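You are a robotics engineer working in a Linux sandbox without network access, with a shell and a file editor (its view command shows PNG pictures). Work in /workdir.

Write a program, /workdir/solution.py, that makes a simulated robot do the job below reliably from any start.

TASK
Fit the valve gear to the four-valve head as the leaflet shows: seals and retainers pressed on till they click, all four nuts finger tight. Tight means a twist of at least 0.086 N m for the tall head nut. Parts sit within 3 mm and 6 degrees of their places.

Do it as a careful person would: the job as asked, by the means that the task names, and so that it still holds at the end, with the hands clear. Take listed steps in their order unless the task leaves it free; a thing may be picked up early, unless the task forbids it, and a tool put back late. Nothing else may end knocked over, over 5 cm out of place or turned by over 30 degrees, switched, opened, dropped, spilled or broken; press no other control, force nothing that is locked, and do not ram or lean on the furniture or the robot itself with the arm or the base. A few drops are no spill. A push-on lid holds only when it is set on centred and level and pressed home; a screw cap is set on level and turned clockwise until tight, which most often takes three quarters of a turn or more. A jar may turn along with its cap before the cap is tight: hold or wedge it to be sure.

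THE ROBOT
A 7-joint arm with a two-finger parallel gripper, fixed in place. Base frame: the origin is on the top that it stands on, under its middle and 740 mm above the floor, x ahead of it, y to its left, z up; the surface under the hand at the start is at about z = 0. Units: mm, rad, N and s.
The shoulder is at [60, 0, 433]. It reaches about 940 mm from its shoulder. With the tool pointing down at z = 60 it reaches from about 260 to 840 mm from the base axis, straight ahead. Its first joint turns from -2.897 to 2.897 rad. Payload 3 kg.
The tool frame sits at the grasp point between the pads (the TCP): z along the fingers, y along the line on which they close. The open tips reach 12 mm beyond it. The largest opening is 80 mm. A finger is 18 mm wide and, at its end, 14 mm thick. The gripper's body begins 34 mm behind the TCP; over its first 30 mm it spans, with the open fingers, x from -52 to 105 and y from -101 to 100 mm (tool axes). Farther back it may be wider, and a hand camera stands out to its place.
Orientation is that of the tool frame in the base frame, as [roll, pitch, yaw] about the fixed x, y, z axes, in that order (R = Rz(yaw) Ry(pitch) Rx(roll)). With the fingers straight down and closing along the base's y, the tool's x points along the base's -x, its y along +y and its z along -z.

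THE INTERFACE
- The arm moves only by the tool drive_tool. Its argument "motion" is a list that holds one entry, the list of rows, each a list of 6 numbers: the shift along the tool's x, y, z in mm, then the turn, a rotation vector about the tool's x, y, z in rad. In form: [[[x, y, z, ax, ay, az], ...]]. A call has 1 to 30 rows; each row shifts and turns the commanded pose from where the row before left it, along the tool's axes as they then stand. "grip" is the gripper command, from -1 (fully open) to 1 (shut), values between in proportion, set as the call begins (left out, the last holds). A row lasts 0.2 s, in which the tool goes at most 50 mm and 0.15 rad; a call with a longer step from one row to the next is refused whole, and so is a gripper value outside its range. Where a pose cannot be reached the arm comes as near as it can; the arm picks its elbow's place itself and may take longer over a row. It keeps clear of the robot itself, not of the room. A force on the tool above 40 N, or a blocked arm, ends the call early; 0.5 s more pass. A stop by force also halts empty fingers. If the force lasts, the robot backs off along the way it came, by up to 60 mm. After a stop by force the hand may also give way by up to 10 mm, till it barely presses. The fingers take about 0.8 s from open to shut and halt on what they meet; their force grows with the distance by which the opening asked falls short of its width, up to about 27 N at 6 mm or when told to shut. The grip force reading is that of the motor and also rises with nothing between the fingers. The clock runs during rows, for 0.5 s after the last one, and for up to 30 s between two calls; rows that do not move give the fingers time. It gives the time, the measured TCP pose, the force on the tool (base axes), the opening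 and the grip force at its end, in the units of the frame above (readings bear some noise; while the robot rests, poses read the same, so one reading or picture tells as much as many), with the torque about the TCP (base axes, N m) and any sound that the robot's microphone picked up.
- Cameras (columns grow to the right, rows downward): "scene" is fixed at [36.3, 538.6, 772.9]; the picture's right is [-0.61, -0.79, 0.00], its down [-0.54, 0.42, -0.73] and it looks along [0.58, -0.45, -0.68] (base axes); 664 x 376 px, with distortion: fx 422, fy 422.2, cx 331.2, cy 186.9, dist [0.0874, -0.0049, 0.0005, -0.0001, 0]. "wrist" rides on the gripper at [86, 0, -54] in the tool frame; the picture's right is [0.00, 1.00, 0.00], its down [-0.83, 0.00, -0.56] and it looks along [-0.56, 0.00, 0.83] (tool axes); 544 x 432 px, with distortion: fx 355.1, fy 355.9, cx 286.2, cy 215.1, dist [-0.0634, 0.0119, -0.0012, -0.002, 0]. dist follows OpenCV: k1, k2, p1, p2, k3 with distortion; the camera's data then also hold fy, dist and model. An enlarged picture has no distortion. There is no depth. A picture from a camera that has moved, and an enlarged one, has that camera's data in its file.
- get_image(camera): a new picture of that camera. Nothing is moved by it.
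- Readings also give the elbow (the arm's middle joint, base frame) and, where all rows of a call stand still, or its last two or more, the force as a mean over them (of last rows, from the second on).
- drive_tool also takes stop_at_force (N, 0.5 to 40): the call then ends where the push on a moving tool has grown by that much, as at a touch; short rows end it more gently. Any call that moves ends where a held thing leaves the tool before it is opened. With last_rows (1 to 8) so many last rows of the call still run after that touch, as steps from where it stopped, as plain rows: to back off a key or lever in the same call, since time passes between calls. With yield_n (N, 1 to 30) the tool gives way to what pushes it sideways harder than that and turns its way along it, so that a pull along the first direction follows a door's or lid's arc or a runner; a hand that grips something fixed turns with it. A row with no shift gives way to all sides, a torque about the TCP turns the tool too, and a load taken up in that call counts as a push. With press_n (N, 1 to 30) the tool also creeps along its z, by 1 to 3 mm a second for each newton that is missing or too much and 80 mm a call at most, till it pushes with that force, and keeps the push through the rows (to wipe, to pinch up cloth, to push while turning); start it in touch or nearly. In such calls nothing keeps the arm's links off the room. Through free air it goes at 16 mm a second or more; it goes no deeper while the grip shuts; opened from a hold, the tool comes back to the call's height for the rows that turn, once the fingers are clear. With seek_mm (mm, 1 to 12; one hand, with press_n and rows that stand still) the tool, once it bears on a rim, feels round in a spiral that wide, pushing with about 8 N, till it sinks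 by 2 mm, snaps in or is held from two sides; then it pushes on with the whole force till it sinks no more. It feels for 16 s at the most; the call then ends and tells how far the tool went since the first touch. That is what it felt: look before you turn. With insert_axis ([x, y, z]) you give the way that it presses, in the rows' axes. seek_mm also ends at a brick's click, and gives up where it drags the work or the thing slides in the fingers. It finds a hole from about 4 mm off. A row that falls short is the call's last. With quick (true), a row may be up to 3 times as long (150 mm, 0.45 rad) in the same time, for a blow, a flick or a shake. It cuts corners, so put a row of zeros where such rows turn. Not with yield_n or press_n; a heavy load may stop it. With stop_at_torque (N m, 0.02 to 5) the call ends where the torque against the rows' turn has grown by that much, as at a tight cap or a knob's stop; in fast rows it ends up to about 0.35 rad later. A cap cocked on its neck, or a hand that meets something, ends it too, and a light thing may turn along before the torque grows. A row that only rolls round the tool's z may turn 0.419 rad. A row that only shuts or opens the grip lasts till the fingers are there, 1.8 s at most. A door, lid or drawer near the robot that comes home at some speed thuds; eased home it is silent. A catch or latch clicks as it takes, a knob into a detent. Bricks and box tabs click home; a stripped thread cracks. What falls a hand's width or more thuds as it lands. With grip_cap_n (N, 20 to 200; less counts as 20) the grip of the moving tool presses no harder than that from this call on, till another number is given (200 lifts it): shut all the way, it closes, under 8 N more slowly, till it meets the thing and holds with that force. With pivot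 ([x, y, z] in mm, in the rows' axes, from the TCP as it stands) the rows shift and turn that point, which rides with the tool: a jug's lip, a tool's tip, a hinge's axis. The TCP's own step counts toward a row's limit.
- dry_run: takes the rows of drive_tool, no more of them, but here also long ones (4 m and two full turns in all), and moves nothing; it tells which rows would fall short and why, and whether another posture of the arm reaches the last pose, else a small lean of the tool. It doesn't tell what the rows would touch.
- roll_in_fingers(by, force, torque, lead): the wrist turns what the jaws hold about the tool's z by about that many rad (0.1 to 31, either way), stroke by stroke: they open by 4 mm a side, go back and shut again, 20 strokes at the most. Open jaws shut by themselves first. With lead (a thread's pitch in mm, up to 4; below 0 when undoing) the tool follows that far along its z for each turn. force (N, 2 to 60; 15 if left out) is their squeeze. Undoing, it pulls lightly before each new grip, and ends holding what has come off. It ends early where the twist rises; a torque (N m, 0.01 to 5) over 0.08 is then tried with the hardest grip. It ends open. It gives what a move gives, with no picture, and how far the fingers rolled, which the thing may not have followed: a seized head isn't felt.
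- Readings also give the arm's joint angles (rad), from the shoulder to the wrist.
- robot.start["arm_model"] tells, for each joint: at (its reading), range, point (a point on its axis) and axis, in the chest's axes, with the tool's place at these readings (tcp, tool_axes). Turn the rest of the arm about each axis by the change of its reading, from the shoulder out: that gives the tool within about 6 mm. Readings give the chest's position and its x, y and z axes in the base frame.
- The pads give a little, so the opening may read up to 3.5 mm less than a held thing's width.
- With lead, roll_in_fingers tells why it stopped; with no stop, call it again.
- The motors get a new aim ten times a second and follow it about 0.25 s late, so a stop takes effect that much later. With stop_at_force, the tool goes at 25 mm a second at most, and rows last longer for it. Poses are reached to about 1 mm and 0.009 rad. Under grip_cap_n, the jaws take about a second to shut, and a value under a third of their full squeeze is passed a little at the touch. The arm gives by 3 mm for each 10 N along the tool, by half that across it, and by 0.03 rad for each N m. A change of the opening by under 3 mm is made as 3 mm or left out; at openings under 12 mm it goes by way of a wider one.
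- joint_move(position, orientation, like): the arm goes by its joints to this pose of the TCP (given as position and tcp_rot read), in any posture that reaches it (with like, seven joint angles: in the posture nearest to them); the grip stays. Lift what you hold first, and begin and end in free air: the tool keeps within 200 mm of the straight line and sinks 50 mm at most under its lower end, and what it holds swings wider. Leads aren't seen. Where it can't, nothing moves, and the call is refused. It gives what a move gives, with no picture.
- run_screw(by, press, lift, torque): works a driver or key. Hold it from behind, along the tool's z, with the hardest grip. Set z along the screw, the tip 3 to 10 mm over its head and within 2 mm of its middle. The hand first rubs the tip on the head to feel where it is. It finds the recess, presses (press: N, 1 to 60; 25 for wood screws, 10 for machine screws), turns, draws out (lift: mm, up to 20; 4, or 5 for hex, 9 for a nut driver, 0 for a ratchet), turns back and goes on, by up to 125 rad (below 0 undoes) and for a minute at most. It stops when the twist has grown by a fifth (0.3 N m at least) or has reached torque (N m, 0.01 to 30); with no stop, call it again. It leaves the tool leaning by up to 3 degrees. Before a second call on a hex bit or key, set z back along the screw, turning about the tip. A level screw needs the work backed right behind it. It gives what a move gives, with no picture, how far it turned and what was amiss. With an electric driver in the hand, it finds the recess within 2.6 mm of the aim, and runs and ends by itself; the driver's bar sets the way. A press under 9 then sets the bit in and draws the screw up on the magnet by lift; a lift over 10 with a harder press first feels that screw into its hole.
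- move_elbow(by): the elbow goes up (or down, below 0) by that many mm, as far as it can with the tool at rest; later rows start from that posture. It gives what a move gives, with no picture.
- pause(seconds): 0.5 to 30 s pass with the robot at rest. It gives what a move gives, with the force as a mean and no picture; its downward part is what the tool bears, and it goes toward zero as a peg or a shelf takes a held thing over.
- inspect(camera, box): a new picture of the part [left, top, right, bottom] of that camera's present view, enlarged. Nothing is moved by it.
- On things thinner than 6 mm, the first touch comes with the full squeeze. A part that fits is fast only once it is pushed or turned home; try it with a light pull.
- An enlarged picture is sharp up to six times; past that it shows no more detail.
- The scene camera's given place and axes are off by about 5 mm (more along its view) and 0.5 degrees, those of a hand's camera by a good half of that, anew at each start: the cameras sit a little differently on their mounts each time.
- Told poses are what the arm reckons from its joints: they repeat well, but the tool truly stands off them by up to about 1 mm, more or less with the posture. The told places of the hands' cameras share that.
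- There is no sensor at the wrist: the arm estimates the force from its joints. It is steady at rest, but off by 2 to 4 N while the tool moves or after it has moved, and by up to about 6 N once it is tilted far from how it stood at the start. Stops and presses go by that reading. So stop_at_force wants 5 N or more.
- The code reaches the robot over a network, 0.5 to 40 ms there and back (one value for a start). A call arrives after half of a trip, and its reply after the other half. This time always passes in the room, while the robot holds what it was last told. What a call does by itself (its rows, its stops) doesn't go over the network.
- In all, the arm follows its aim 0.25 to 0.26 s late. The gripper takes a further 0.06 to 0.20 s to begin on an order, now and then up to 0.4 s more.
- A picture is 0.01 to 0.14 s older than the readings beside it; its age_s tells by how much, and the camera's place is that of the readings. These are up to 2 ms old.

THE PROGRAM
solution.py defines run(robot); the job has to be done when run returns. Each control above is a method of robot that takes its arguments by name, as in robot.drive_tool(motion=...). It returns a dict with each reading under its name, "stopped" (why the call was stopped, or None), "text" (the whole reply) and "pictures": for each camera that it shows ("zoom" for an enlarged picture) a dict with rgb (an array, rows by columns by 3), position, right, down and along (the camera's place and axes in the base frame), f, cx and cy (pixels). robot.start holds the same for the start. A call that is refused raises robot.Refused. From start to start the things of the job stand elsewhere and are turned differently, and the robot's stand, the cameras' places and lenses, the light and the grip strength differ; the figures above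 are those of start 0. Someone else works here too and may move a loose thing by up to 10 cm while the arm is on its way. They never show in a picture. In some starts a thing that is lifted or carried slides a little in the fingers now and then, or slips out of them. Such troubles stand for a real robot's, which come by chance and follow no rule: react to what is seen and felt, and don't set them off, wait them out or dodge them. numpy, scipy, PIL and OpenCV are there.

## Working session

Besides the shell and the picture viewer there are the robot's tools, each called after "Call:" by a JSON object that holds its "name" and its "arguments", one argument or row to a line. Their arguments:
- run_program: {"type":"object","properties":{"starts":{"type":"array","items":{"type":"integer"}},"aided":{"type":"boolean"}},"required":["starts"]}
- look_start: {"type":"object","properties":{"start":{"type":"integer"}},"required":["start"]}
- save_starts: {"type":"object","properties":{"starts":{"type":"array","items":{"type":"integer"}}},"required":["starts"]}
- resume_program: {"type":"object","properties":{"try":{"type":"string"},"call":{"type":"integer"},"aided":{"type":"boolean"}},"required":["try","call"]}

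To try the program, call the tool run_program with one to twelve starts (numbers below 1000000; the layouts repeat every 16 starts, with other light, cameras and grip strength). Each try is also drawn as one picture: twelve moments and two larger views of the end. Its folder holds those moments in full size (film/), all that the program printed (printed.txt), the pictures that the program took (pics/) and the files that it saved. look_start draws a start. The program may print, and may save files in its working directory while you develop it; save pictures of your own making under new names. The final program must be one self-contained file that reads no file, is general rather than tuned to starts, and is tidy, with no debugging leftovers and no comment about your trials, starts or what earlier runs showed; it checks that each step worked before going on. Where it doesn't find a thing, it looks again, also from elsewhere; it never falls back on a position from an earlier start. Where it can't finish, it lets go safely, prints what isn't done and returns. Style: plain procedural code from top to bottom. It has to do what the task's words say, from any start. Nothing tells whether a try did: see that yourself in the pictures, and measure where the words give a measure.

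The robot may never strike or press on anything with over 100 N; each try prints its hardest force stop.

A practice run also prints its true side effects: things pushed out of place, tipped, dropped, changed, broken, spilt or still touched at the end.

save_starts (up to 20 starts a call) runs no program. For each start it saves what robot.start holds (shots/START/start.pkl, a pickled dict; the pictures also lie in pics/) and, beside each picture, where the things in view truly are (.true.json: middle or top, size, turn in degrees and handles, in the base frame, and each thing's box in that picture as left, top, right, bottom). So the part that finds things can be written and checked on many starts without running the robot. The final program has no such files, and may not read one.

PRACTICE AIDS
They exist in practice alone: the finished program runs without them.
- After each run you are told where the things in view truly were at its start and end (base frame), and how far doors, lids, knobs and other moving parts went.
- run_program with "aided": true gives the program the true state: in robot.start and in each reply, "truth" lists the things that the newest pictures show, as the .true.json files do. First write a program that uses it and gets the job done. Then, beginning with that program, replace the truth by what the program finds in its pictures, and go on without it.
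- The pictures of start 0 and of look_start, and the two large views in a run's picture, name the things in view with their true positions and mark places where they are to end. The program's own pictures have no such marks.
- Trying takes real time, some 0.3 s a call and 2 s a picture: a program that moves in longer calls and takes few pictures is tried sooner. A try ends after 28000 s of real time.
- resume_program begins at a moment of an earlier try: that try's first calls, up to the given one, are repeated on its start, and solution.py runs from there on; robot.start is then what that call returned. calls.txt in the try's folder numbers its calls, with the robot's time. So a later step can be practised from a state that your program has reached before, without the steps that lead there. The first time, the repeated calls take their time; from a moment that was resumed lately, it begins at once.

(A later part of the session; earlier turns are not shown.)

```bash
cd /workdir && cat src/30_robot.py src/40_scene.py src/45_ways.py
```

```text
# ---------------------------------------------------------------- the robot

def note(reply):
    """Keep the readings of a reply, and notice if the held part is gone."""
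    S['tool'] = pose(reply['position'], Rotation.from_euler('xyz', reply['tcp_rot']).as_matrix())
    S['joints'], S['gap'] = np.array(reply['joint angles'], float), reply['finger_gap']
    S['force'] = np.linalg.norm(reply['force'])
    S['clicked'] |= any(word in str(reply.get('heard')) for word in ('snap', 'click'))
    if reply['stopped'] or reply.get('heard'): brief(reply, '    !')  #D
    if S['held'] and S['gap'] < S['held']['empty']:
        S['lost'], S['held'] = (S['tool'] @ S['held']['G'])[:3, 3], None
        log('SLIP', 'since', round(reply['t'] - S['lifted'], 1), 'at', apply(inverse(S['head']), S['lost']))  #D
    S['t'] = reply['t']  #D
    return reply


def told_camera(picture):
    axes = np.c_[picture['right'], picture['down'], picture['along']]
    return pose(picture['position'], Rotation.from_matrix(axes).as_matrix())


def begin(robot):
    S.update(robot=robot, held=None, lost=None, clicked=False, things=[], fitted=[], used=[])
    start = note({'stopped': None, **robot.start})
    arm, chest = start['arm_model'], np.array(start['chest position'], float)
    S.update(aim=S['tool'], lens=start['pictures']['wrist'])
    S['mount'] = S['camera'] = inverse(S['tool']) @ told_camera(S['lens'])
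    S['arm'] = dict(at=np.array(arm['at']), range=np.array(arm['range']), point=np.array(arm['point']) + chest,
                    axis=unit(np.array(arm['axis'], float)), tcp=np.array(arm['tcp']) + chest,
                    R=Rotation.from_matrix(np.array(arm['tool_axes']).T).as_matrix())


def forward(Q):
    """For each set of joint angles: the tool's place and axes, and each joint's place and axis."""
    arm, Q = S['arm'], np.atleast_2d(Q)
    R, t, points, axes = np.tile(np.eye(3), (len(Q), 1, 1)), np.zeros((len(Q), 3)), [], []
    for j in range(7):
        points.append(R @ arm['point'][j] + t)
        axes.append(R @ arm['axis'][j])
        R = R @ twist(np.outer(Q[:, j] - arm['at'][j], arm['axis'][j]))
        t = points[-1] - R @ arm['point'][j]
    return R @ arm['tcp'] + t, R @ arm['R'], np.stack(points, 1), np.stack(axes, 1)


def postures(tools, Q=None, rounds=40):
    """Joint angles for each tool pose, and whether they reach it."""
    tools = np.reshape(tools, (-1, 4, 4))
    p, R = tools[:, :3, 3], tools[:, :3, :3]
    lo, hi = S['arm']['range'].T + [[0.08], [-0.08]]
    if Q is None:
        Q = np.tile([0, 0.5, 0, 2.1, 0, 0.7, 0], (len(p), 1))
        Q[:, 0] = np.arctan2(p[:, 1], p[:, 0] - 60)
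        Q[:, 6] = (Q[:, 0] - np.arctan2(-R[:, 0, 1], R[:, 1, 1]) + 1.25 * np.pi) % (2 * np.pi) - 1.25 * np.pi
    Q = np.clip(np.broadcast_to(Q, (len(p), 7)), lo, hi)
    for _ in range(rounds):
        t, T, points, axes = forward(Q)
        e = np.c_[(p - t) / 300, rotvec(R @ T.transpose(0, 2, 1))]
        J = np.concatenate([np.cross(axes, t[:, None] - points) / 300, axes], 2).transpose(0, 2, 1)
        J2 = J * (np.where((Q <= lo) | (Q >= hi), 0.05, 1) * [1, 1, 0.15, 1, 1, 1, 1])[:, None]
        J2 = J2.transpose(0, 2, 1)
        d = (J2 @ np.linalg.solve(J @ J2 + 3e-4 * np.eye(6), e[..., None]))[..., 0]
        Q = np.clip(Q + d / np.maximum(1, np.abs(d).max(1) / 0.35)[:, None], lo, hi)
    return Q, np.linalg.norm(e, axis=1) < 3e-3


def blend(A, B, share):
    return pose(A[:3, 3] + (B[:3, 3] - A[:3, 3]) * share, A[:3, :3] @ twist(rotvec(A[:3, :3].T @ B[:3, :3]) * share))


def drive(*goals, step=40.0, turn=0.14, gap=None, **options):
    """Move the tool straight through the goals. False if it was stopped."""
    way = [S['aim']]
    for goal in goals:
        start, n = way[-1], int(max(1, np.ceil(apart(way[-1], goal) / step), np.ceil(askew(way[-1], goal) / turn)))
        way += [blend(start, goal, k / n) for k in range(1, n + 1)]
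    moves = [inverse(A) @ B for A, B in zip(way, way[1:])]
    rows = [[float(v) for v in (*D[:3, 3], *rotvec(D[:3, :3]))] for D in moves]
    if gap is not None:
        options['grip'] = float(1 - np.clip(gap, 0, 80) / 40)
    for i in range(0, len(rows), 30):
        why = note(S['robot'].drive_tool(motion=[rows[i:i + 30]], **options))['stopped']
        if why:
            break
    S['aim'] = way[-1]
    if why and "row's line" in why:
        line = way[-1][:3, 3] - way[0][:3, 3]
        S['aim'] = blend(way[0], way[-1], (S['tool'] - way[0])[:3, 3] @ line / (line @ line + 1e-9))
    elif why or S['force'] < 4 and (apart(S['aim'], S['tool']) > 4 or askew(S['aim'], S['tool']) > 0.04):
        if not why: log('    resync', vec(inverse(S['aim']) @ S['tool']))  #D
        S['aim'] = S['tool']
    return not why


def settle(goal, **options):
    """Go to a pose exactly. The joints stick, so a miss is taken out by short nudges past the goal."""
    free = drive(goal, **options)
    for k in range(5):
        miss = (goal - S['tool'])[:3, 3]
        if not free or not 0.45 < np.linalg.norm(miss * (1, 1, 0.7)) < 4:
            break
        S['aim'] = blend(S['aim'], S['tool'], 0.25)
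        nudge = pose(0.4 * miss + unit(miss) * (0.4 + 0.1 * k)) @ goal
        free = drive(nudge, nudge, goal)
    return free


def jaws(gap):
    return drive(S['aim'], gap=gap)


def rise(height, step=15):
    """Go straight up, if the tool is lower than this."""
    return S['aim'][2, 3] >= height or drive(pose((*S['aim'][:2, 3], height), S['aim'][:3, :3]), step=step)


def swing(goal, joints):
    """Go to a pose by the joints, into the given posture."""
    orientation = Rotation.from_matrix(goal[:3, :3]).as_euler('xyz').tolist()
    try:
        why = note(S['robot'].joint_move(position=goal[:3, 3].tolist(), orientation=orientation, like=joints.tolist()))['stopped']
    except S['robot'].Refused:
        return False
    S['aim'] = S['tool'] if why else goal
    return not why


def hand_solids(gap):
    """The fingers and the hand's body, in the tool frame."""
    pad = [(-8.77, -5.4), (8.77, -5.4), (8.77, 9), (5.8, 12), (-5.8, 12), (-8.77, 9)]
    out = [block(-25, 25, -101, 101, -104, -34)]
    for s in (-1, 1):
        y = s * gap / 2
        out += [loft(*([(x, y + s * d, z) for x, z in pad] for d in (0, 14.3))),
                loft(*([(-10.5, y + s * a, z), (10.5, y + s * a, z), (10.5, y + s * b, z), (-10.5, y + s * b, z)]
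                       for a, b, z in ((8, 15, -5.4), (11.6, 26.3, -23)))),
                block(-10.5, 10.5, y + s * 11.6, y + s * 26.3, -34, -23)]
    return [piece[1:] for piece in out]


def pixel(point):
    """Where the hand camera's present view has this point, and its pixels per mm there."""
    lens, c = S['lens'], apply(inverse(S['tool'] @ S['camera']), point)
    xy = c[:2] / max(c[2], 1)
    r2 = min(xy @ xy, 1.5)
    xy = xy * (1 + lens['dist'][0] * r2 + lens['dist'][1] * r2 ** 2)
    return xy * (lens['f'], lens['fy']) + (lens['cx'], lens['cy']), lens['f'] / max(c[2], 1)


def enlarge(uv, zoom):
    """A picture of a part of the hand camera's view."""
    whole = np.array(S['lens']['rgb'].shape[1::-1], float)
    corner = np.clip(np.asarray(uv) - whole / zoom / 2, 0, whole - whole / zoom)
    reply = S['robot'].inspect(camera='wrist', box=[int(v) for v in (*corner, *(corner + whole / zoom))])
    picture = reply['pictures']['zoom']
    tool = told_camera(picture) @ inverse(S['mount'])
    return dict(rgb=picture['rgb'], f=picture['f'], c=np.array([picture['cx'], picture['cy']]), T=tool @ S['camera'],
                tool=tool, screens=placed(hand_solids(S['gap']), tool))


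def photo(point, span):
    """A picture that covers about this many mm around the point."""
    uv, scale = pixel(point)
    return enlarge(uv, np.clip(S['lens']['rgb'].shape[0] / (span * scale), 1.02, 6))


def calibrate():
    """Find where the hand camera truly sits, from its view of the open finger pads."""
    pics = [enlarge(pixel(apply(S['tool'], (0, s * 44, 0)))[0], 3.6) for s in (-1, 1)]
    pics = [{**pic, 'T': S['camera'], 'screens': []} for pic in pics]
    _, share, T = search(pads_model(80), [shift(z=z) for z in np.arange(-9, 10, 1.5)], pics, 12,
                         [1.5, 1, 0.7, 0.4, 0.25, 0.15, 0.15], keep=13, density=4, loose=(5, 5, 5, 0.02, 0.02, 0.02))
    if share > 0.6:
        S['camera'] = pose((-0.2, 0.15, 0.25), twist((-0.0011, -0.0012, -0.0025))) @ inverse(T) @ S['camera']
    return share > 0.6


def viewpoint(target, heading, tilt, distance):
    """The tool pose from which the camera looks at the target from that far."""
    T = facing(target, heading, tilt)
    return T @ pose(-S['camera'][:3, 3] - S['camera'][:3, 2] * distance)


# ---------------------------------------------------------------- finding the board, the head and the leaflet

def straightened(picture):
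    """A whole picture of a camera, without its lens's distortion."""
    K = np.array([[picture['f'], 0, picture['cx']], [0, picture['f'], picture['cy']], [0, 0, 1]])
    lens = K.copy()
    lens[1, 1] = picture['fy']
    return dict(rgb=cv2.undistort(picture['rgb'], lens, np.array(picture['dist']), None, K), f=picture['f'], c=K[:2, 2],
                T=told_camera(picture), screens=[])


def colours(pic, P):
    """The picture's log colours at a grid of points, and which of the points it shows."""
    uv, depth = project(pic, P.reshape(-1, 3))
    rgb = sample(pic['rgb'], np.clip(uv, -9, 9999).reshape(*P.shape[:2], 2))
    seen = np.all((uv > 0) & (uv < np.array(pic['rgb'].shape[1::-1]) - 1), 1) & (depth > 50)
    return np.log(rgb.astype(np.float32) + 8), seen.reshape(P.shape[:2]) & rgb.any(2)


def spot_board(pics):
    """The rough pose of the wooden board with the head's red plate in its middle, up to half a turn."""
    xs, ys = np.arange(-300, 1100, 5.0), np.arange(-1000, 1000, 5.0)
    P = np.dstack([*np.meshgrid(xs, ys), np.full((len(ys), len(xs)), 14.0)])
    wood, red, count = np.zeros((3, len(ys), len(xs)), np.float32)
    for pic in pics:
        L, seen = colours(pic, P)
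        if seen.any():
            L = cv2.GaussianBlur(L, (3, 3), 0)
            warm, yellow = ((d - np.median(d[seen])) for d in (L[..., 0] - L[..., 1], L[..., 1] - L[..., 2]))
            wood += seen * np.where((yellow > 0.12) & (warm > 0.03) & (warm < 0.35), 1, -0.5)
            red += seen * (warm > 0.25) * (yellow < 0.12)
            count += seen
    X, Y = np.meshgrid(*[np.arange(-90, 91) * 5.0] * 2)
    found = []
    for a in np.radians(np.arange(0, 180, 2.5)):
        u, v = np.abs(X * np.cos(a) + Y * np.sin(a)), np.abs(Y * np.cos(a) - X * np.sin(a))
        plate, board, border = (u < 90) & (v < 90), (u < 355) & (v < 143), (u < 385) & (v < 173)
        worth = sum(cv2.filter2D(m / np.maximum(count, 1), -1, k.astype(np.float32), borderType=cv2.BORDER_CONSTANT)
                    for m, k in ((wood, 2.0 * board - border - plate), (red, 3.0 * plate)))
        _, best, _, (i, j) = cv2.minMaxLoc(worth)
        found.append((best, shift(xs[i], ys[j], HEAD_LIFT) @ spin('z', a)))
    return max(found, key=lambda c: c[0])[1]


def match_head(rough, pic):
    """The head's pose, turned so that x points to its dark port, or None."""
    _, share, T = search(MODELS['head'], [rough @ spin('z', a) for a in (-0.08, 0, 0.08)], [pic], 45,
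                         [2, 1.5, 1, 0.6, 0.4, 0.3], keep=3, density=1.5, loose=(20, 20, 0.3, 0.001, 0.001, 0.2))
    port = np.array([[(x, y, 44 + np.sqrt(15 ** 2 - y ** 2)) for x in (66, 67.5, 69)] for y in range(-8, 9, 2)])
    dark, bright = (np.median(colours(pic, apply(T, port * (s, 1, 1)))[0]) for s in (1, -1))
    if share < 0.55 or abs(bright - dark) < 0.2:
        return None
    return T if dark < bright else T @ spin('z', np.pi)


def match_leaflet(pics):
    """The leaflet's pose behind the board, or None."""
    M, fits = MODELS['leaflet'], []
    guesses = [S['board'] @ shift(x, 220) @ spin('z', a) for x in (-120, 0, 120) for a in np.arange(-0.35, 0.36, 0.05)]
    for pic in pics:
        T = search(M, guesses, [pic], 90, [8, 6, 4], keep=4, density=0.35, loose=(30, 30, 0.01, 1e-4, 1e-4, 0.1))[2]
        for d in (-8, -4, 0, 4, 8):
            fits.append(fit(M, T @ shift(y=d), pics, [6, 4, 2, 1], (20, 20, 0.01, 1e-4, 1e-4, 0.05)))
    found, total, T = max(((*agreement(M, T, pics, 1.0), T) for T in fits), key=lambda c: c[0] - 0.3 * c[1])
    return T if found > 0.35 * total + 50 else None


# ---------------------------------------------------------------- keeping clear

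def shapes(kind, T):
    return placed(MODELS[kind]['solids'], T)


def fixtures():
    """The solids of all that stands higher than the board and stays where it is."""
    out = STAND + shapes('head', S['head']) + placed(RIM, S['head']) + shapes('leaflet', S['leaflet'])
    return out + [solid for kind, seat in S['fitted'] for solid in shapes(kind, S['head'] @ seat)]


def obstacles(but=None):
    loose = [solid for thing in S['things'] if thing is not but for solid in shapes(thing['kind'], thing['T'])]
    return fixtures() + shapes('board', S['board']) + loose


def relief(solids, centre, half, cell, wider, higher):
    """A height map of the table with the solids on it, each made wider and higher by a margin."""
    n = int(half / cell)
    corner = np.asarray(centre[:2]) - n * cell
    heights = np.full((2 * n + 1,) * 2, higher, np.float32)
    for planes, corners in solids:
        lo = np.maximum((corners.min(0)[:2] - 1.5 * wider - corner) / cell, 0).astype(int)
        hi = np.minimum((corners.max(0)[:2] + 1.5 * wider - corner) / cell + 2, 2 * n + 1).astype(int)
        if np.all(hi > lo):
            nx, ny, nz, d = planes.T
            x, y = (corner[k] + cell * np.arange(lo[k], hi[k]) for k in (0, 1))
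            room = d + wider * np.hypot(nx, ny) + higher * np.abs(nz) - x[:, None, None] * nx - y[:, None] * ny
            up = nz > -1e-4
            top, bottom = (room[..., up] / np.maximum(nz[up], 1e-4)).min(2), (room[..., ~up] / nz[~up]).max(2)
            patch = heights[lo[0]:hi[0], lo[1]:hi[1]]
            np.maximum(patch, np.where(top > bottom, top, -99), out=patch, casting='unsafe')
    return heights, corner, cell


def above(chart, P):
    heights, corner, cell = chart
    i = np.clip((P[..., :2] - corner) / cell + 0.5, 0, len(heights) - 1).astype(np.int16)
    return P[..., 2] - heights[i[..., 0], i[..., 1]]


def headroom(chart, tools, points):
    """How high each tool pose keeps these points of the tool over a height map."""
    chunks = [tools[i:i + 100] for i in range(0, len(tools), 100)]
    return np.concatenate([above(chart, points @ T[:, :3, :3].transpose(0, 2, 1) + T[:, None, :3, 3]).min(1) for T in chunks] + [[]])


def surface(solids, spacing):
    """Points all over the solids' surfaces."""
    out = []
    for planes, corners in solids:
        axes = [np.linspace(a, b, int((b - a) / spacing) + 2) for a, b in zip(corners.min(0), corners.max(0))]
        grid = np.stack(np.meshgrid(*axes), -1).reshape(-1, 3)
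        depth = (grid @ planes[:, :3].T - planes[:, 3]).max(1)
        out += [grid[(depth < 1e-6) & (depth > -0.6 * spacing)], corners]
    return np.concatenate(out)


def hand_points(gap, spacing):
    """The fingers, the hand's body, its camera and the wrist as points in the tool frame."""
    camera = [(25, -46), (74, -60), (100, -47), (115, -70), (92, -89), (25, -89)]
    bulk = [block(-24, 24, -104, 104, -50, -32), block(-34, 34, -104, 104, -108, -50), block(-55, -24, -20, 20, -88, -44.5),
            loft(*([(x, y, z) for x, z in camera[1:5]] for y in (-18, 18))), block(24, 90, -18, 18, -92, -58),
            block(-52, 52, -90, 52, -150, -108)]
    return np.r_[surface(hand_solids(gap)[1:], spacing), surface([piece[1:] for piece in bulk], 4 + 1.5 * spacing)]


def reachable(tools):
    """Joint angles for the tool poses, and a price for each: low for an easy posture, endless where there is none."""
    Q, ok = postures(tools)
    _, _, joints, _ = forward(Q)
    arm = np.stack([joints[:, 6], joints[:, 5]] + [joints[:, 5] * k + joints[:, 3] * (1 - k) for k in (0.8, 0.6, 0.4)], 1)
    ok &= above(relief(shapes('leaflet', S['leaflet']) + STAND[:1], (300, 0), 1000, 20, 70, 70), arm).min(1) > 0
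    lo, hi = S['arm']['range'].T
    room = np.minimum(Q - lo, hi - Q)
    room[:, 3] = np.minimum(room[:, 3], Q[:, 3] - 0.62)
    price = (np.maximum(0.45 - room, 0) ** 2).sum(1) * 8 + 0.3 * np.abs(Q[:, 2]) + 0.1 * np.abs(Q[:, 4])
    return Q, np.where(ok & (room[:, 3] > 0), price, np.inf)


def travel(goal, gap=None):
    """Go to a pose, or to the nearest height above it, hopping over whatever is in the way. A part is carried low."""
    Q = postures(goal)[0][0]
    steps = int(max(np.abs(Q - S['joints']).max() / 0.08, apart(goal, S['aim']) / 20)) + 2
    share = np.linspace(0, 1, steps)[:, None]
    p, R, _, _ = forward(S['joints'] + share * (Q - S['joints']))
    p += (1 - share) * (S['aim'][:3, 3] - p[0]) + share * (goal[:3, 3] - p[-1])
    p[:, 2:] = (1 - share) * p[0, 2] + share * p[-1, 2]
    points, held = hand_points(80 if gap else S['gap'], 7), S['held']
    if held:
        points = np.r_[points, surface(shapes(held['kind'], held['G']), 7)]
        p[1:-1, 2] = min(p[0, 2], p[-1, 2])
    way = np.array([S['aim']] + [pose(*step) for step in zip(p[1:-1], R[1:-1])] + [goal])
    heights, corner, cell = relief(obstacles(), (p[0] + p[-1]) / 2, apart(way[0], goal) + 300, 4, 12, 10)
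    need = p[:, 2] + np.maximum(-headroom((np.maximum(heights, 52), corner, cell), way, points), 0)
    steps_off = np.abs(np.arange(steps) - np.arange(steps)[:, None])
    way[:, 2, 3] = (need - 25 * np.maximum(steps_off - (need > p[:, 2]), 0)).max(1)
    if not (rise(way[0, 2, 3], 25) and drive(*way[1:], gap=gap)) or S['held'] is not held:
        return False
    short = apart(S['tool'], way[-1]) > 5 or askew(S['tool'], way[-1]) > 0.04
    if short or not held and way[-1, 2, 3] > 120 and np.abs(Q - S['joints']).max() > 0.6:
        log('    swing', short, S['joints'], Q)  #D
        over = shift(z=max(250 - way[-1, 2, 3], 0) * short) @ way[-1]
        if not (rise(over[2, 3]) and swing(over, postures(over, Q)[0][0]) and drive(way[-1])):
            return False
    S['aim'] = blend(S['aim'], S['tool'], 0.25)
    return S['held'] is held and apart(S['tool'], way[-1]) < 5 and askew(S['tool'], way[-1]) < 0.04


def vantage(target, distance, unlike=(0, 0, -1), by=0.0, headings=None):
    """An easy tool pose from which the camera has a free view of the target, so far off the given direction."""
    headings = np.radians(np.arange(0, 360, 15)) if headings is None else headings
    options = [(h, t, k) for h in headings for t in (-0.25, 0, 0.2, 0.4, 0.59, 0.8) for k in (1, 1.35)]
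    tools = np.array([viewpoint(target, h, t, distance * k) for h, t, k in options])
    cameras, solids = tools @ S['camera'], fixtures()
    Q, price = reachable(tools)
    price += [3 * abs(angle(C[:3, 2], unlike) - by) + 3 * (k - 1) for C, (_, _, k) in zip(cameras, options)]
    price += 0.25 * np.abs(Q - S['joints']).max(1)
    price[headroom(relief(obstacles(), target, 500, 4, 15, 15), tools, hand_points(80, 7)) < 0] = np.inf
    around = np.asarray(target) + level(circle(12, n=6), 0)
    for i in np.argsort(price)[:60]:
        price[i] += hidden(around, cameras[i, :3, 3], [s for s in solids if (s[0][:, :3] @ target - s[0][:, 3]).max() > 14]).sum()
    return tools[price.argmin()] if np.isfinite(price.min()) else None


def view(target, distance, **wishes):
    """Bring the camera to where it sees the target."""
    goal = vantage(target, distance, **wishes)
    return goal is not None and travel(goal, None if S['held'] else 80)
```

```bash
cd /workdir && cat src/50_parts.py
```

```text
# ---------------------------------------------------------------- finding the loose parts

COUNT = dict(seal=4, spring=4, retainer=4, camshaft=1, dowel=2, carrier=1, nut=4)
SMALL = dict(seal=(6, 6.5), spring=(17, 11.5), retainer=(6, 11), dowel=(8, 6), nut=(8, 6.5))  # half height, radius
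TINTS = dict(seal=(-0.68, 0.08), spring=(-0.3, -0.52), retainer=(0.03, 0.4), nut=(-0.15, -0.28), dowel=(-0.08, -0.1))
SURE = dict(seal=0.55, spring=0.42, retainer=0.55, camshaft=0.45, dowel=0.55, carrier=0.5, nut=0.58)  # share of edges
FINE = [1, 0.7, 0.5, 0.3, 0.2, 0.2]


def cover(pic, solids, margin):
    """The mask of the picture that the solids take up, widened by so many pixels."""
    mask = np.zeros(pic['rgb'].shape[:2], np.uint8)
    for _, corners in solids:
        uv, depth = project(pic, corners)
        if depth.min() > 5:
            cv2.fillConvexPoly(mask, cv2.convexHull(np.clip(uv, -9000, 9000).astype(np.int32)), 1)
    return cv2.dilate(mask, np.ones((2 * margin + 1,) * 2, np.uint8)) > 0


def on_table(point):
    x, y, _ = apply(inverse(S['board']), point)
    return abs(x) < 560 and -240 < y < 340


def ground(p):
    """The height of the table, the board or the head's plate under a point."""
    x, y, _ = apply(inverse(S['board']), p)
    on_plate, on_board = abs(x) < 87 and abs(y) < 79, abs(x) < 351 and -151 < y < 131
    return 21.5 + HEAD_LIFT if on_plate else BOARD_TOP if on_board else 0


def screened(pic, but=None):
    """The picture, with all that is known to block its view."""
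    pic['screens'] += obstacles(but)
    return pic


def spots(pic, size, least):
    """Places at which something of about this radius stands out from the ground: how clearly, where, and its tint."""
    scale = pic['f'] / (pic['T'][2, 3] - BOARD_TOP)
    rgb = cv2.GaussianBlur(pic['rgb'], (0, 0), 0.8 * scale)
    L = np.log(rgb.astype(np.float32) + 8)
    d = L - np.log(cv2.medianBlur(rgb, 2 * int((14 + 1.5 * size) * scale) + 1).astype(np.float32) + 8)
    odd = np.sqrt(4 * (np.diff(d) ** 2).sum(2) + d.mean(2) ** 2)
    odd[cover(pic, fixtures(), 2) | cover(pic, pic['screens'], int(12 * scale))] = 0
    strength, weight, mean = (cv2.GaussianBlur(a, (0, 0), size * scale / 2) for a in (odd, odd ** 2, L * odd[..., None] ** 2))
    peaks = np.argwhere((strength > least) & (strength == cv2.dilate(strength, np.ones((int(2 * size * scale) | 1,) * 2))))
    out = []
    for v, u in peaks:
        around = sample(strength, (circle(3 * size * scale) + (u, v))[None])[0]
        clear = strength[v, u] - 0.8 * np.minimum(around[:16], around[16:]).max()
        point = at_height(pic, (u, v), BOARD_TOP + size / 2)[0]
        if clear > least and on_table(point) and min(u, v, odd.shape[1] - u, odd.shape[0] - v) > 8:
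            out.append((clear, point, -np.diff(mean[v, u] / weight[v, u] - S['wood'])))
    return out


def attitudes(kind):
    """Ways in which a part may stand, lie or lean, each with the height of its origin."""
    if kind == 'camshaft':
        return [(spin('z', a) @ spin('x', b), 17 + 40 * abs(b)) for a in np.arange(0, 6.28, 0.1309) for b in (-0.2, 0, 0.2)]
    if kind == 'carrier':
        return [(spin('z', a), 0) for a in np.arange(0, 3.14, 0.1122)]
    half, radius = SMALL[kind]
    out = []
    for tilt in np.radians([0, 30, 60, 90] + [125, 155, 180] * (kind in ('seal', 'retainer', 'nut'))):
        count = max(int(21 * np.sin(tilt)), 3 if kind == 'nut' else 1)
        out += [(spin('z', 2 * np.pi * k / count + 0.35 * k * (count == 3)) @ spin('y', tilt) @ spin('z', np.pi / 6),
                 np.hypot(half * np.cos(tilt), radius * np.sin(tilt))) for k in range(count)]
    return out


def sighted(pic, point, height):
    """The point on the line of sight through the given one that is so high over the ground."""
    uv = project(pic, point)[0]
    return at_height(pic, uv, ground(at_height(pic, uv, BOARD_TOP + height)[0]) + height)[0]


def rested(kind, T, pics):
    """The pose squared up with the ground, if the part stands or lies flat on it."""
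    half, radius = SMALL[kind]
    axis = T[:3, 2]
    flat = abs(axis[2]) < 0.7
    aim = unit(axis * (1, 1, 0)) if flat else np.array([0, 0, np.sign(axis[2])])
    if angle(axis, aim) > 0.25:
        return T
    height = radius if flat else half
    p = sighted(pics[0], T[:3, 3], height) if len(pics) == 1 else (*T[:2, 3], ground(T[:3, 3]) + height)
    R = twist(unit(np.cross(axis, aim)) * angle(axis, aim)) @ T[:3, :3]
    if len(pics) > 1 and abs(p[2] - T[2, 3]) > 3:
        return T
    return fit(MODELS[kind], pose(p, R), pics, FINE, (2, 2, 0.05, 0.001, 0.001, 0.1))


def identify(kind, point, pics, radius):
    """The pose of a part of this kind near the point: its worth, the confirmed share of its edges and the pose."""
    guesses = [pose(sighted(pics[0], point, height)) @ R for R, height in attitudes(kind)]
    if kind in SMALL:
        worth, share, T = search(MODELS[kind], guesses, pics, radius, [1.5] + FINE, keep=8, density=3,
                                 loose=(3, 3, 3 if len(pics) > 1 else 0.3, 0.15, 0.15, 0.15))
        return worth, share, rested(kind, T, pics)
    reaches, loose = [3, 2, 1.5, 1, 0.7, 0.5, 0.4], (9, 9, 3, 0.15, 0.15, 0.15)
    M = MODELS['shaft' if kind == 'camshaft' else kind]
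    worth, share, T = search(M, guesses, pics, radius, reaches, keep=6, density=1, loose=loose)
    return rolled(T, pics) if kind == 'camshaft' else (worth, share, T)


def rolled(T, pics):
    """The camshaft's pose with the turn about its axis that the lobes show."""
    M, rolls = MODELS['camshaft'], [T @ spin('y', a) for a in np.arange(0, 6.28, 0.1745)]
    rolls.sort(key=lambda U: np.dot(agreement(M, U, pics, 0.5), (-1, 0.4)))
    return search(M, rolls[:4], pics, 1, [1, 0.7, 0.5, 0.4], loose=(9, 9, 3, 0.15, 0.15, 0.15))


def add(kind, T, share=1.0):
    S['things'].append(dict(kind=kind, T=T, share=share, tries=0))
    return S['things'][-1]


def forget(thing):
    S['things'] = [other for other in S['things'] if other is not thing]


def loose(kind):
    return [thing for thing in S['things'] if thing['kind'] == kind]


def missing(kind):
    return COUNT[kind] - sum(k == kind for k, _ in S['fitted']) - len(loose(kind))


def middle(kind, T):
    return apply(T, (0, 0, 20 * (kind == 'carrier')))


def claimed(point, eye, margin):
    """Whether a known part lies on the line of sight to this point."""
    solids = [(planes, corners + margin * unit(corners - corners.mean(0)))
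              for thing in S['things'] for planes, corners in shapes(thing['kind'], thing['T'])]
    return hidden((point + unit(point - eye) * 30)[None], eye, solids, -margin)[0]


def large_part(kind, wide, guesses):
    """Look for the camshaft or the carrier in a wide picture, and make sure of it in an enlarged one."""
    M = MODELS['shaft' if kind == 'camshaft' else kind]
    known = [solid for thing in S['things'] for solid in shapes(thing['kind'], thing['T'])]
    bare = dict(rgb=wide['rgb'], f=wide['f'], c=wide['c'], T=wide['T'], screens=[],
                blank=cover(wide, fixtures() + known + wide['screens'], 3))
    h, w = wide['rgb'].shape[:2]
    places = at_height(wide, [(w * a, h * b) for a in (0.3, 0.7) for b in (0.28, 0.72)], 10)
    turns = attitudes(kind)[1::3] if kind == 'camshaft' else attitudes(kind)
    ranked = [slide(M, pose(p + (0, 0, height)) @ R, bare, 130, 0.8) for p in places for R, height in turns]
    tried = []
    for worth, T in sorted(ranked, key=lambda c: -c[0])[:60]:
        point = middle(kind, T)
        if len(tried) == guesses or not on_table(point) or any(np.linalg.norm(point - p) < 45 for p in tried):
            continue
        if worth > (-0.11 if kind == 'camshaft' else -0.03) * outline(M, T, bare)[3].sum():
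            tried.append(point)
            pic = screened(photo(point, 170))
            _, share, T = identify(kind, T[:3, 3], [pic], 25)
            save('big_%s_%d' % (kind, share * 100), pic, [(MODELS[kind], T)]); log('  big', kind, round(worth), round(share, 2), vec(T))  #D
            if share > SURE[kind] and len(showing(MODELS[kind], T, pic)) > 350:
                return add(kind, T, share)


def scan(centre, least):
    """From where the camera is, find the parts around a point that aren't known yet."""
    wide = photo(centre, 9999)
    save('wide', wide)  #D
    for kind in ('carrier', 'camshaft'):
        if missing(kind):
            large_part(kind, wide, 3)
    size, found = np.array(S['lens']['rgb'].shape[1::-1]), []
    for corner in ((0, 0), (1, 0), (0, 1), (1, 1)):
        found += spots(enlarge(size * corner, 1.9), 7, least)
    seen = []
    for clear, point, tint in sorted(found, key=lambda c: -c[0]):
        off = {kind: np.linalg.norm(tint - TINTS[kind]) for kind in SMALL}
        kinds = [kind for kind in SMALL if missing(kind) > 0 and off[kind] < min(0.35, min(off.values()) + 0.16)]
        if kinds and all(np.linalg.norm(point - p) > 11 for p in seen) and not claimed(point, wide['T'][:3, 3], 4):
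            seen.append(point)
            pic = screened(photo(point, 60))
            (worth, share, T), kind = max(((identify(kind, point, [pic], 14), kind) for kind in kinds), key=lambda c: c[0][0])
            save('%s_%d' % (kind, share * 100), pic, [(MODELS[kind], T)]); log('  spot', round(clear, 2), tint, kind, round(worth), round(share, 2), T[:3, 3], round(np.degrees(angle(T[:3, 2], (0, 0, 1)))))  #D
            if share > SURE[kind] and worth > (0 if kind == 'spring' else 12):
                add(kind, T, share)


def survey(kinds, thorough=0):
    """Look over the bench till all parts of these kinds are known; each more thorough round looks from other places."""
    places = [[(0, 10), (250, 10), (-250, 10)], [(x, y) for y in (-90, 130) for x in (110, -110, 360, -360)],
              [(x, y) for y in (0, 170, -150) for x in (0, 200, -200, 400, -400)]][thorough]
    for x, y in places:
        centre = apply(S['board'], (x, y, BOARD_TOP))
        if any(missing(kind) > 0 for kind in kinds):
            if view(centre, 440 - 70 * thorough, headings=bearing(S['board']) + np.arange(8) * np.pi / 4):
                scan(centre, 0.22 - 0.05 * thorough)
    return all(missing(kind) <= 0 for kind in kinds)


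def find_bench():
    """Find the board with its head and the leaflet behind it, and calibrate the hand camera."""
    pics, calibrated, head = [straightened(S['robot'].start['pictures']['scene'])], False, None
    S['leaflet'] = shift(z=-999)
    rise(370, 40)
    for k in range(8):
        S['board'] = S['head'] = spot_board(pics) if head is None else head
        target = apply(S['head'], (0, 0, 70))
        if not view(target, 440, headings=None if k == 0 else np.radians([k * 135 + d for d in (-20, 0, 20)])):
            continue
        calibrated = calibrated or calibrate()
        head = match_head(S['head'], photo(target, 290))
        pics.append(photo(target, 9999))
        log('bench', calibrated, head is not None and vec(head), vec(inverse(S['mount']) @ S['camera'])); save('bench', pics[-1])  #D
        if head is not None:
            S['head'], S['board'] = head, pose((*head[:2, 3], 0)) @ spin('z', bearing(head))
            leaflet = match_leaflet(pics[-1:])
            log('leaflet', leaflet is not None and vec(inverse(head) @ leaflet))  #D
            if calibrated and leaflet is not None:
                wood = np.dstack([*np.meshgrid(np.r_[-250:-100:5, 100:250:5], np.arange(-110, 120, 5)), np.full((46, 60), 12)])
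                L, seen = colours(pics[-1], apply(S['board'], wood))
                S['leaflet'], S['wood'] = leaflet, np.median(L[seen], 0)
                return True
    return False
```

```bash
cd /workdir && cat src/60_grasp.py
```

```text
# ---------------------------------------------------------------- taking parts and setting them down

# For fitting: the height of the finger tips over the part's origin, the width there, and the headings in the part's frame.
# The camshaft is held between its gear and the flange next to it, so that the fingers stay clear of the valves.
ROUND = range(0, 360, 10)
GRIPS = dict(seal=(-3.5, 13, ROUND), spring=(3, 23, ROUND), retainer=(2.2, 13, ROUND), dowel=(3, 12, ROUND),
             nut=(-2, 13, range(0, 360, 60)), camshaft=(11.7, 26.8, (0, 180)), carrier=(30.5, 17.1, (90, 270)))
TILTS = np.radians([-32, -25, -20, -15, -10, -5, 0, 5, 10, 15, 20, 25, 30, 35, 40, 45, 50])


def clasp(point, heading, tilt, x, z):
    """The tool in a part's frame, holding it so that this point of it is at x, z between the pads."""
    return facing(point, np.radians(heading), np.radians(tilt)) @ shift(-x, 0, -z)


def fitting_grips(kind, rolls=range(-24, 25, 6)):
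    tips, width, headings = GRIPS[kind]
    if kind == 'camshaft':
        return [(clasp((0, -45.6, 0), h, t, 0, 12 + tips), width) for h in headings for t in rolls]
    return [(clasp((0, 0, tips), h, 0, 0, 12), width) for h in headings]


def other_grips(kind, T):
    """Grips by which a part can be moved to a better place or turned over."""
    if kind == 'camshaft':
        return fitting_grips(kind, range(0, 360, 5))
    if kind == 'carrier':
        return [(clasp((0, 0, 34), h, t, 0, z), width) for h, width in ((90, 17.1), (270, 17.1), (0, 55.4), (180, 55.4))
                for t in range(-50, 51, 10) for z in (7, 9)]
    half, radius = SMALL[kind]
    up, out = T[2, :3], []
    F = spin('z', np.arctan2(up[1], up[0]) if np.hypot(*up[:2]) > 0.05 else 0) @ shift(z=-1.25 * (kind == 'retainer'))
    across, endwise = (F, 2 * radius + 1.5 * (kind == 'nut'), range(0, 360, 15)), (F @ spin('x', np.pi / 2), 2 * half, (0, 180))
    for E, width, headings in (across, endwise):
        for H in (E @ clasp((0, 0, 0), h, t, 0, 0) for h in headings for t in range(0, 360, 5)):
            if up @ H[:3, 2] < -0.62 and abs(up @ H[:3, 1]) < 0.45:
                out += [(H @ shift(-x, 0, -z), width) for x in (-4, -2, 0, 2, 4) for z in (5, 7, 9)]
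    return out


def opening(width):
    return min(width + 8, 80)


def rate(thing, grips, price):
    """The best of these grips that the arm can take without touching anything else: price, grip, width and index."""
    T = thing['T']
    tools, widths = T @ np.array([H for H, _ in grips]), np.array([width for _, width in grips])
    price = np.where(tools[:, 2, 2] < -0.62, price + 6 * tools[:, 2, 1] ** 2, np.inf)
    others, own = obstacles(thing), relief(shapes(thing['kind'], T), T[:3, 3], 260, 1, 0.3, 0)[0]
    for margin, spacing, fine in ((0.6, 30, np.inf), (0.6, 2.5, np.inf), (2, 2.5, 2.0), (4, 2.5, 0.8), (7, 2.5, 0.3)):
        heights, corner, cell = relief(others, T[:3, 3], 260, 1, margin, 1.0)
        for width in set(widths):
            i = np.flatnonzero(np.isfinite(price) & (widths == width))
            clear = headroom((np.maximum(heights, own), corner, cell), tools[i], hand_points(opening(width), spacing)) > 0
            price[i[~clear]] += fine
        if margin == 0.6 and spacing == 2.5:
            price[np.argsort(price)[700:]] = np.inf
            i = np.flatnonzero(np.isfinite(price))
            if not len(i):
                break
            price[i] += reachable(tools[i])[1] + 0.3 * np.minimum(reachable(shift(z=45) @ tools[i])[1], 5)
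    best = price.argmin()
    return price[best], grips[best][0], widths[best], best


def outcomes(kind, grips):
    """For each grip the best way to set the part down: what remains to be done then, the tool's tilt and its height."""
    G = inverse(np.array([H for H, _ in grips]))
    corners = np.concatenate([c for _, c in MODELS[kind]['solids']])[::3]
    hand, left, heights = hand_points(30, 30), [], []
    for tilt in TILTS:
        up = facing((0, 0, 0), 0, tilt)[2]
        row = up @ G
        low, floor = (row[:, :3] @ corners.T).min(1) + row[:, 3], (hand @ up[:3]).min() - 1
        lean = np.degrees(np.arccos(np.clip(row[:, 2], -1, 1)))
        if kind in ('spring', 'dowel'):
            lean = np.minimum(lean, 180 - lean)
        if kind == 'camshaft':
            todo = lean / 40 + (row[:, 1] / 0.1) ** 2
        else:
            rests = ((0, 35, 0), (129, 12, 4), (180, 15, 7)) if kind == 'retainer' else ((0, 14, 0), (90, 12, 4), (180, 14, 7))
            todo = np.min([more + ((lean - at) / within) ** 2 for at, within, more in rests], 0)
        left.append(todo + (np.maximum(low - floor, 0) / 2.5) ** 2 + 0.3 * tilt ** 2)
        heights.append(-np.minimum(low, floor))
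    best = np.argmin(left, 0)
    return np.min(left, 0), TILTS[best], np.array(heights)[best, np.arange(len(best))]


def approach(kind, seat, G):
    """Of the tool poses that hold the part in its seat with room for the fingers, the easiest: its price and the pose."""
    turns = (0,) if kind == 'camshaft' else (0, np.pi)
    if kind in SMALL:
        heading = dict(dowel=15, nut=78 if seat[0, 3] * seat[1, 3] > 0 else -18).get(kind, 90)
        turns = np.radians((heading, heading + 180)) - np.arctan2(-G[0, 1], -G[0, 0])
    tools = np.array([S['head'] @ seat @ spin('z', a) @ inverse(G) for a in turns])
    price = reachable(shift(z=30) @ tools)[1] + (kind == 'nut') * np.minimum(reachable(tools @ spin('z', 1.1))[1], 99)
    return price.min(), tools[price.argmin()]


def plan(thing, seat):
    """How to take a part: straight to its seat if it can be, else to a free place where it will stand better."""
    kind, T = thing['kind'], thing['T']
    if kind in ('spring', 'dowel') and T[2, 2] < 0:
        T = thing['T'] = T @ spin('x', np.pi)
    grips = fitting_grips(kind)
    price = np.full(len(grips), np.inf if seat is None else 0.0)
    if kind == 'camshaft' and seat is not None:
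        price += [approach(kind, seat, inverse(H))[0] + 3 * (1 + H[2, 2]) for H, _ in grips]
    price, H, width, _ = rate(thing, grips, price)
    direct = dict(price=price, H=H, width=width, direct=True, tilt=0.0)
    if price < 4:
        return direct
    grips = other_grips(kind, T)
    left, tilts, heights = outcomes(kind, grips)
    x, z = inverse(np.array([H for H, _ in grips]))[:, [0, 2], 3].T
    extra = 0.01 * x ** 2 + 0.05 * z if kind in SMALL else 0.5 * np.array([width > 50 for _, width in grips])
    other, H, width, i = rate(thing, grips, left + extra)
    return direct if price <= other + 4 else dict(price=other + 4, H=H, width=width, direct=False, tilt=tilts[i])


def closeup(thing, radius):
    kind = thing['kind']
    span = 2 * radius + (30 if kind == 'spring' else 20 if kind in SMALL else 115)
    return screened(photo(middle(kind, thing['T']), span), thing)


def examine(thing):
    """Look closely at a part from above. False if it isn't there."""
    kind, radius = thing['kind'], 25 if thing['tries'] else 14
    if not view(middle(kind, thing['T']), 170 if kind in SMALL else 240, by=0.15):
        return False
    thing['pic'] = closeup(thing, radius)
    worth, share, T = identify(kind, thing['T'][:3, 3], [thing['pic']], radius)
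    save('ex_%s_%d' % (kind, share * 100), thing['pic'], [(MODELS[kind], T)]); log('  examine', kind, round(worth), round(share, 2), T[:3, 3], T[:3, 3] - thing['T'][:3, 3], round(np.degrees(angle(T[:3, 2], (0, 0, 1)))))  #D
    if share > SURE[kind]:
        thing['T'] = T
    return share > SURE[kind]


def alike(kind, T, near):
    """Of the poses that look the same as T, the nearest to the given one."""
    count = dict(camshaft=1, carrier=2, nut=6).get(kind, 360)
    flips = [np.eye(4)] + [spin('x', np.pi)] * (kind in ('spring', 'dowel'))
    turns = twist(np.outer(np.arange(count) * 2 * np.pi / count, (0, 0, 1)))
    options = np.concatenate([(T @ F)[:3, :3] @ turns for F in flips])
    return pose(T[:3, 3], options[np.sum(options * near[:3, :3], (1, 2)).argmax()])


def aim_at(thing, seat):
    """Plan a grip and check the part's place from just above it. The plan comes back, or None."""
    kind, way = thing['kind'], plan(thing, seat)
    for _ in range(3):
        log('  plan', round(way['price'], 2), 'width', way['width'], 'tool z', (thing['T'] @ way['H'])[:3, 2], 'G', inverse(way['H'])[:3, 3], 'direct' if way['direct'] else 'set %d' % np.degrees(way['tilt']))  #D
        tool, thing['blocked'] = thing['T'] @ way['H'], not np.isfinite(way['price'])
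        if thing['blocked'] or not travel(shift(z=28) @ tool, opening(way['width'])):
            return None
        pics = [closeup(thing, 10), thing['pic']]
        T = fit(MODELS[kind], identify(kind, thing['T'][:3, 3], pics, 6)[2], pics[:1], FINE, (2, 2, 0.01, 1e-4, 1e-4, 0.05))
        share = np.divide(*agreement(MODELS[kind], T, pics[:1], 0.25))
        save('hov_%s_%d' % (kind, share * 100), pics[0], [(MODELS[kind], T)]); log('  hover', round(share, 2), T[:3, 3] - thing['T'][:3, 3], round(np.degrees(angle(T[:3, 2], (0, 0, 1)))))  #D
        if share < SURE[kind] - 0.05:
            return None
        thing['T'] = alike(kind, T, thing['T'])
        if apart(thing['T'] @ way['H'], tool) < 2 and askew(thing['T'] @ way['H'], tool) < 0.06:
            return way
        way = plan(thing, seat)
    return None


def take(thing, seat):
    """Pick a part up. False if it isn't in the hand afterwards."""
    way = aim_at(thing, seat)
    if way is None:
        return False
    kind, goal = thing['kind'], thing['T'] @ way['H']
    drive(shift(z=20) @ goal)
    settle(goal, step=5, stop_at_force=10)
    G, squeeze = inverse(way['H']), 5 if kind == 'seal' else 0
    G[[0, 2], 3] = (inverse(S['tool']) @ thing['T'])[[0, 2], 3]
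    log('  miss', vec(inverse(goal) @ S['tool']))  #D
    if apart(S['tool'], goal) < 2.5:
        jaws(squeeze)
        log('  gap', S['gap'], 'of', way['width']); S['lifted'] = S['t']  #D
        if max(way['width'] - 7, squeeze + 2) < S['gap'] < way['width'] + 5:
            forget(thing)
            S['held'] = {**thing, **way, 'G': G, 'empty': squeeze + 1.5}
            rise(goal[2, 3] + 14, 4)
            return S['held'] is not None
        jaws(opening(way['width']))
    rise(goal[2, 3] + 35)
    return False


def free_place(held):
    """A tool pose that sets the held part down on a clear part of the board, where it is easy to take again."""
    kind, G, head, here = held['kind'], held['G'], S['head'][:2, 3], S['tool'][:2, 3]
    big, level_tool = kind not in SMALL, facing((0, 0, 0), 0, held['tilt'])
    corners = np.concatenate([corners for _, corners in shapes(kind, G)])
    height = -min(apply(level_tool, corners)[:, 2].min(), apply(level_tool, hand_points(30, 30))[:, 2].min() - 1)
    places = np.array([(x, y, BOARD_TOP) for x in range(-300, 301, 15) for y in range(-110, 96, 15)], float)
    edge = np.minimum(349 - np.abs(places[:, 0]), 139 - np.abs(places[:, 1] + 10))
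    places = apply(S['board'], places)
    heights, corner, cell = relief(obstacles(), head, 420, 3, 1, 0)
    room = cv2.distanceTransform((heights < BOARD_TOP + 2).astype(np.uint8), cv2.DIST_L2, 5) * cell
    room = -above((room, corner, cell), places * (1, 1, 0))
    price = np.maximum((100 if big else 65) - np.minimum(room, edge + 15), 0) / 12
    price += (np.maximum(np.abs(np.hypot(places[:, 0] - 60, places[:, 1]) - 480) - 90, 0) / 70) ** 2
    price += (np.linalg.norm(places[:, :2] - here, axis=1) + np.linalg.norm(places[:, :2] - head, axis=1)) / 400
    price += 2.0 * ((places[:, :2] - head) @ (here - head) < -1500)
    price += [sum(1.5 * (np.linalg.norm(p - q) < 50) for q in S['used']) for p in places]
    chosen = []
    for i in np.argsort(price):
        if room[i] > (66 if big else 24) and edge[i] > (60 if big else 20) and len(chosen) < 20:
            chosen += [i] * all(np.linalg.norm(places[i] - places[j]) > 25 for j in chosen)
    if not chosen:
        return None
    turns = [spin('z', a) @ level_tool for a in np.radians(np.arange(0, 360, 15))]
    tools = np.array([pose(places[i] + (*-(R @ G)[:2, 3], height)) @ R for i in chosen for R in turns])
    Q, ease = reachable(tools)
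    price = np.repeat(price[chosen], len(turns)) + ease + 0.2 * np.abs(Q - S['joints']).max(1)
    chart, hand = relief(obstacles(), head, 600, 2, 6, 0.5), hand_points(opening(held['width']), 5)
    price[headroom(chart, tools, hand) < 0] = np.inf
    again = []
    for T in tools @ G:
        axis = np.arctan2(T[1, 2], T[0, 2])
        if big:
            again.append([shift(z=35) @ pose(T[:3, 3]) @ spin('z', bearing(T)) @ H for H, _ in fitting_grips(kind, (0,))])
        else:
            tilts = (0.85, -0.55) if abs(T[2, 2]) < 0.8 else (0, 0)
            again.append([facing(T[:3, 3] + (0, 0, 15), axis + k * np.pi, tilt) for k, tilt in enumerate(tilts)])
    again = np.reshape(again, (-1, 4, 4))
    price += np.minimum(reachable(again)[1] + 3 * (headroom(chart, again, hand) < 0), 4).reshape(-1, 2).min(1)
    return tools[price.argmin()] if np.isfinite(price.min()) else None


def let_go(gap):
    S['held'] = None
    jaws(gap)


def set_down():
    """Put the held part on a free place and let go of it. The part comes back as a loose thing, or None if it was lost."""
    held = S['held']
    for _ in range(3):
        goal = free_place(held)
        log('  place', goal is not None and vec(inverse(S['head']) @ goal @ held['G']))  #D
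        if goal is not None and travel(shift(z=15) @ goal) or not S['held']:
            break
        S['used'].append((S['tool'] if goal is None else goal @ held['G'])[:3, 3])
    else:
        goal = None
    if not S['held']:
        return None
    if goal is None:
        drive(pose((*S['aim'][:2, 3], 15), S['aim'][:3, :3]), step=3, stop_at_force=8)
    else:
        drive(shift(z=9) @ goal)
        drive(shift(z=-1) @ goal, step=2.5, stop_at_force=8)
    thing = add(held['kind'], S['tool'] @ held['G'])
    thing['tries'], S['lost'] = held['tries'] + 1, None
    S['used'].append(thing['T'][:3, 3])
    let_go(opening(held['width']))
    rise(S['aim'][2, 3] + 35, 10)
    return thing
```

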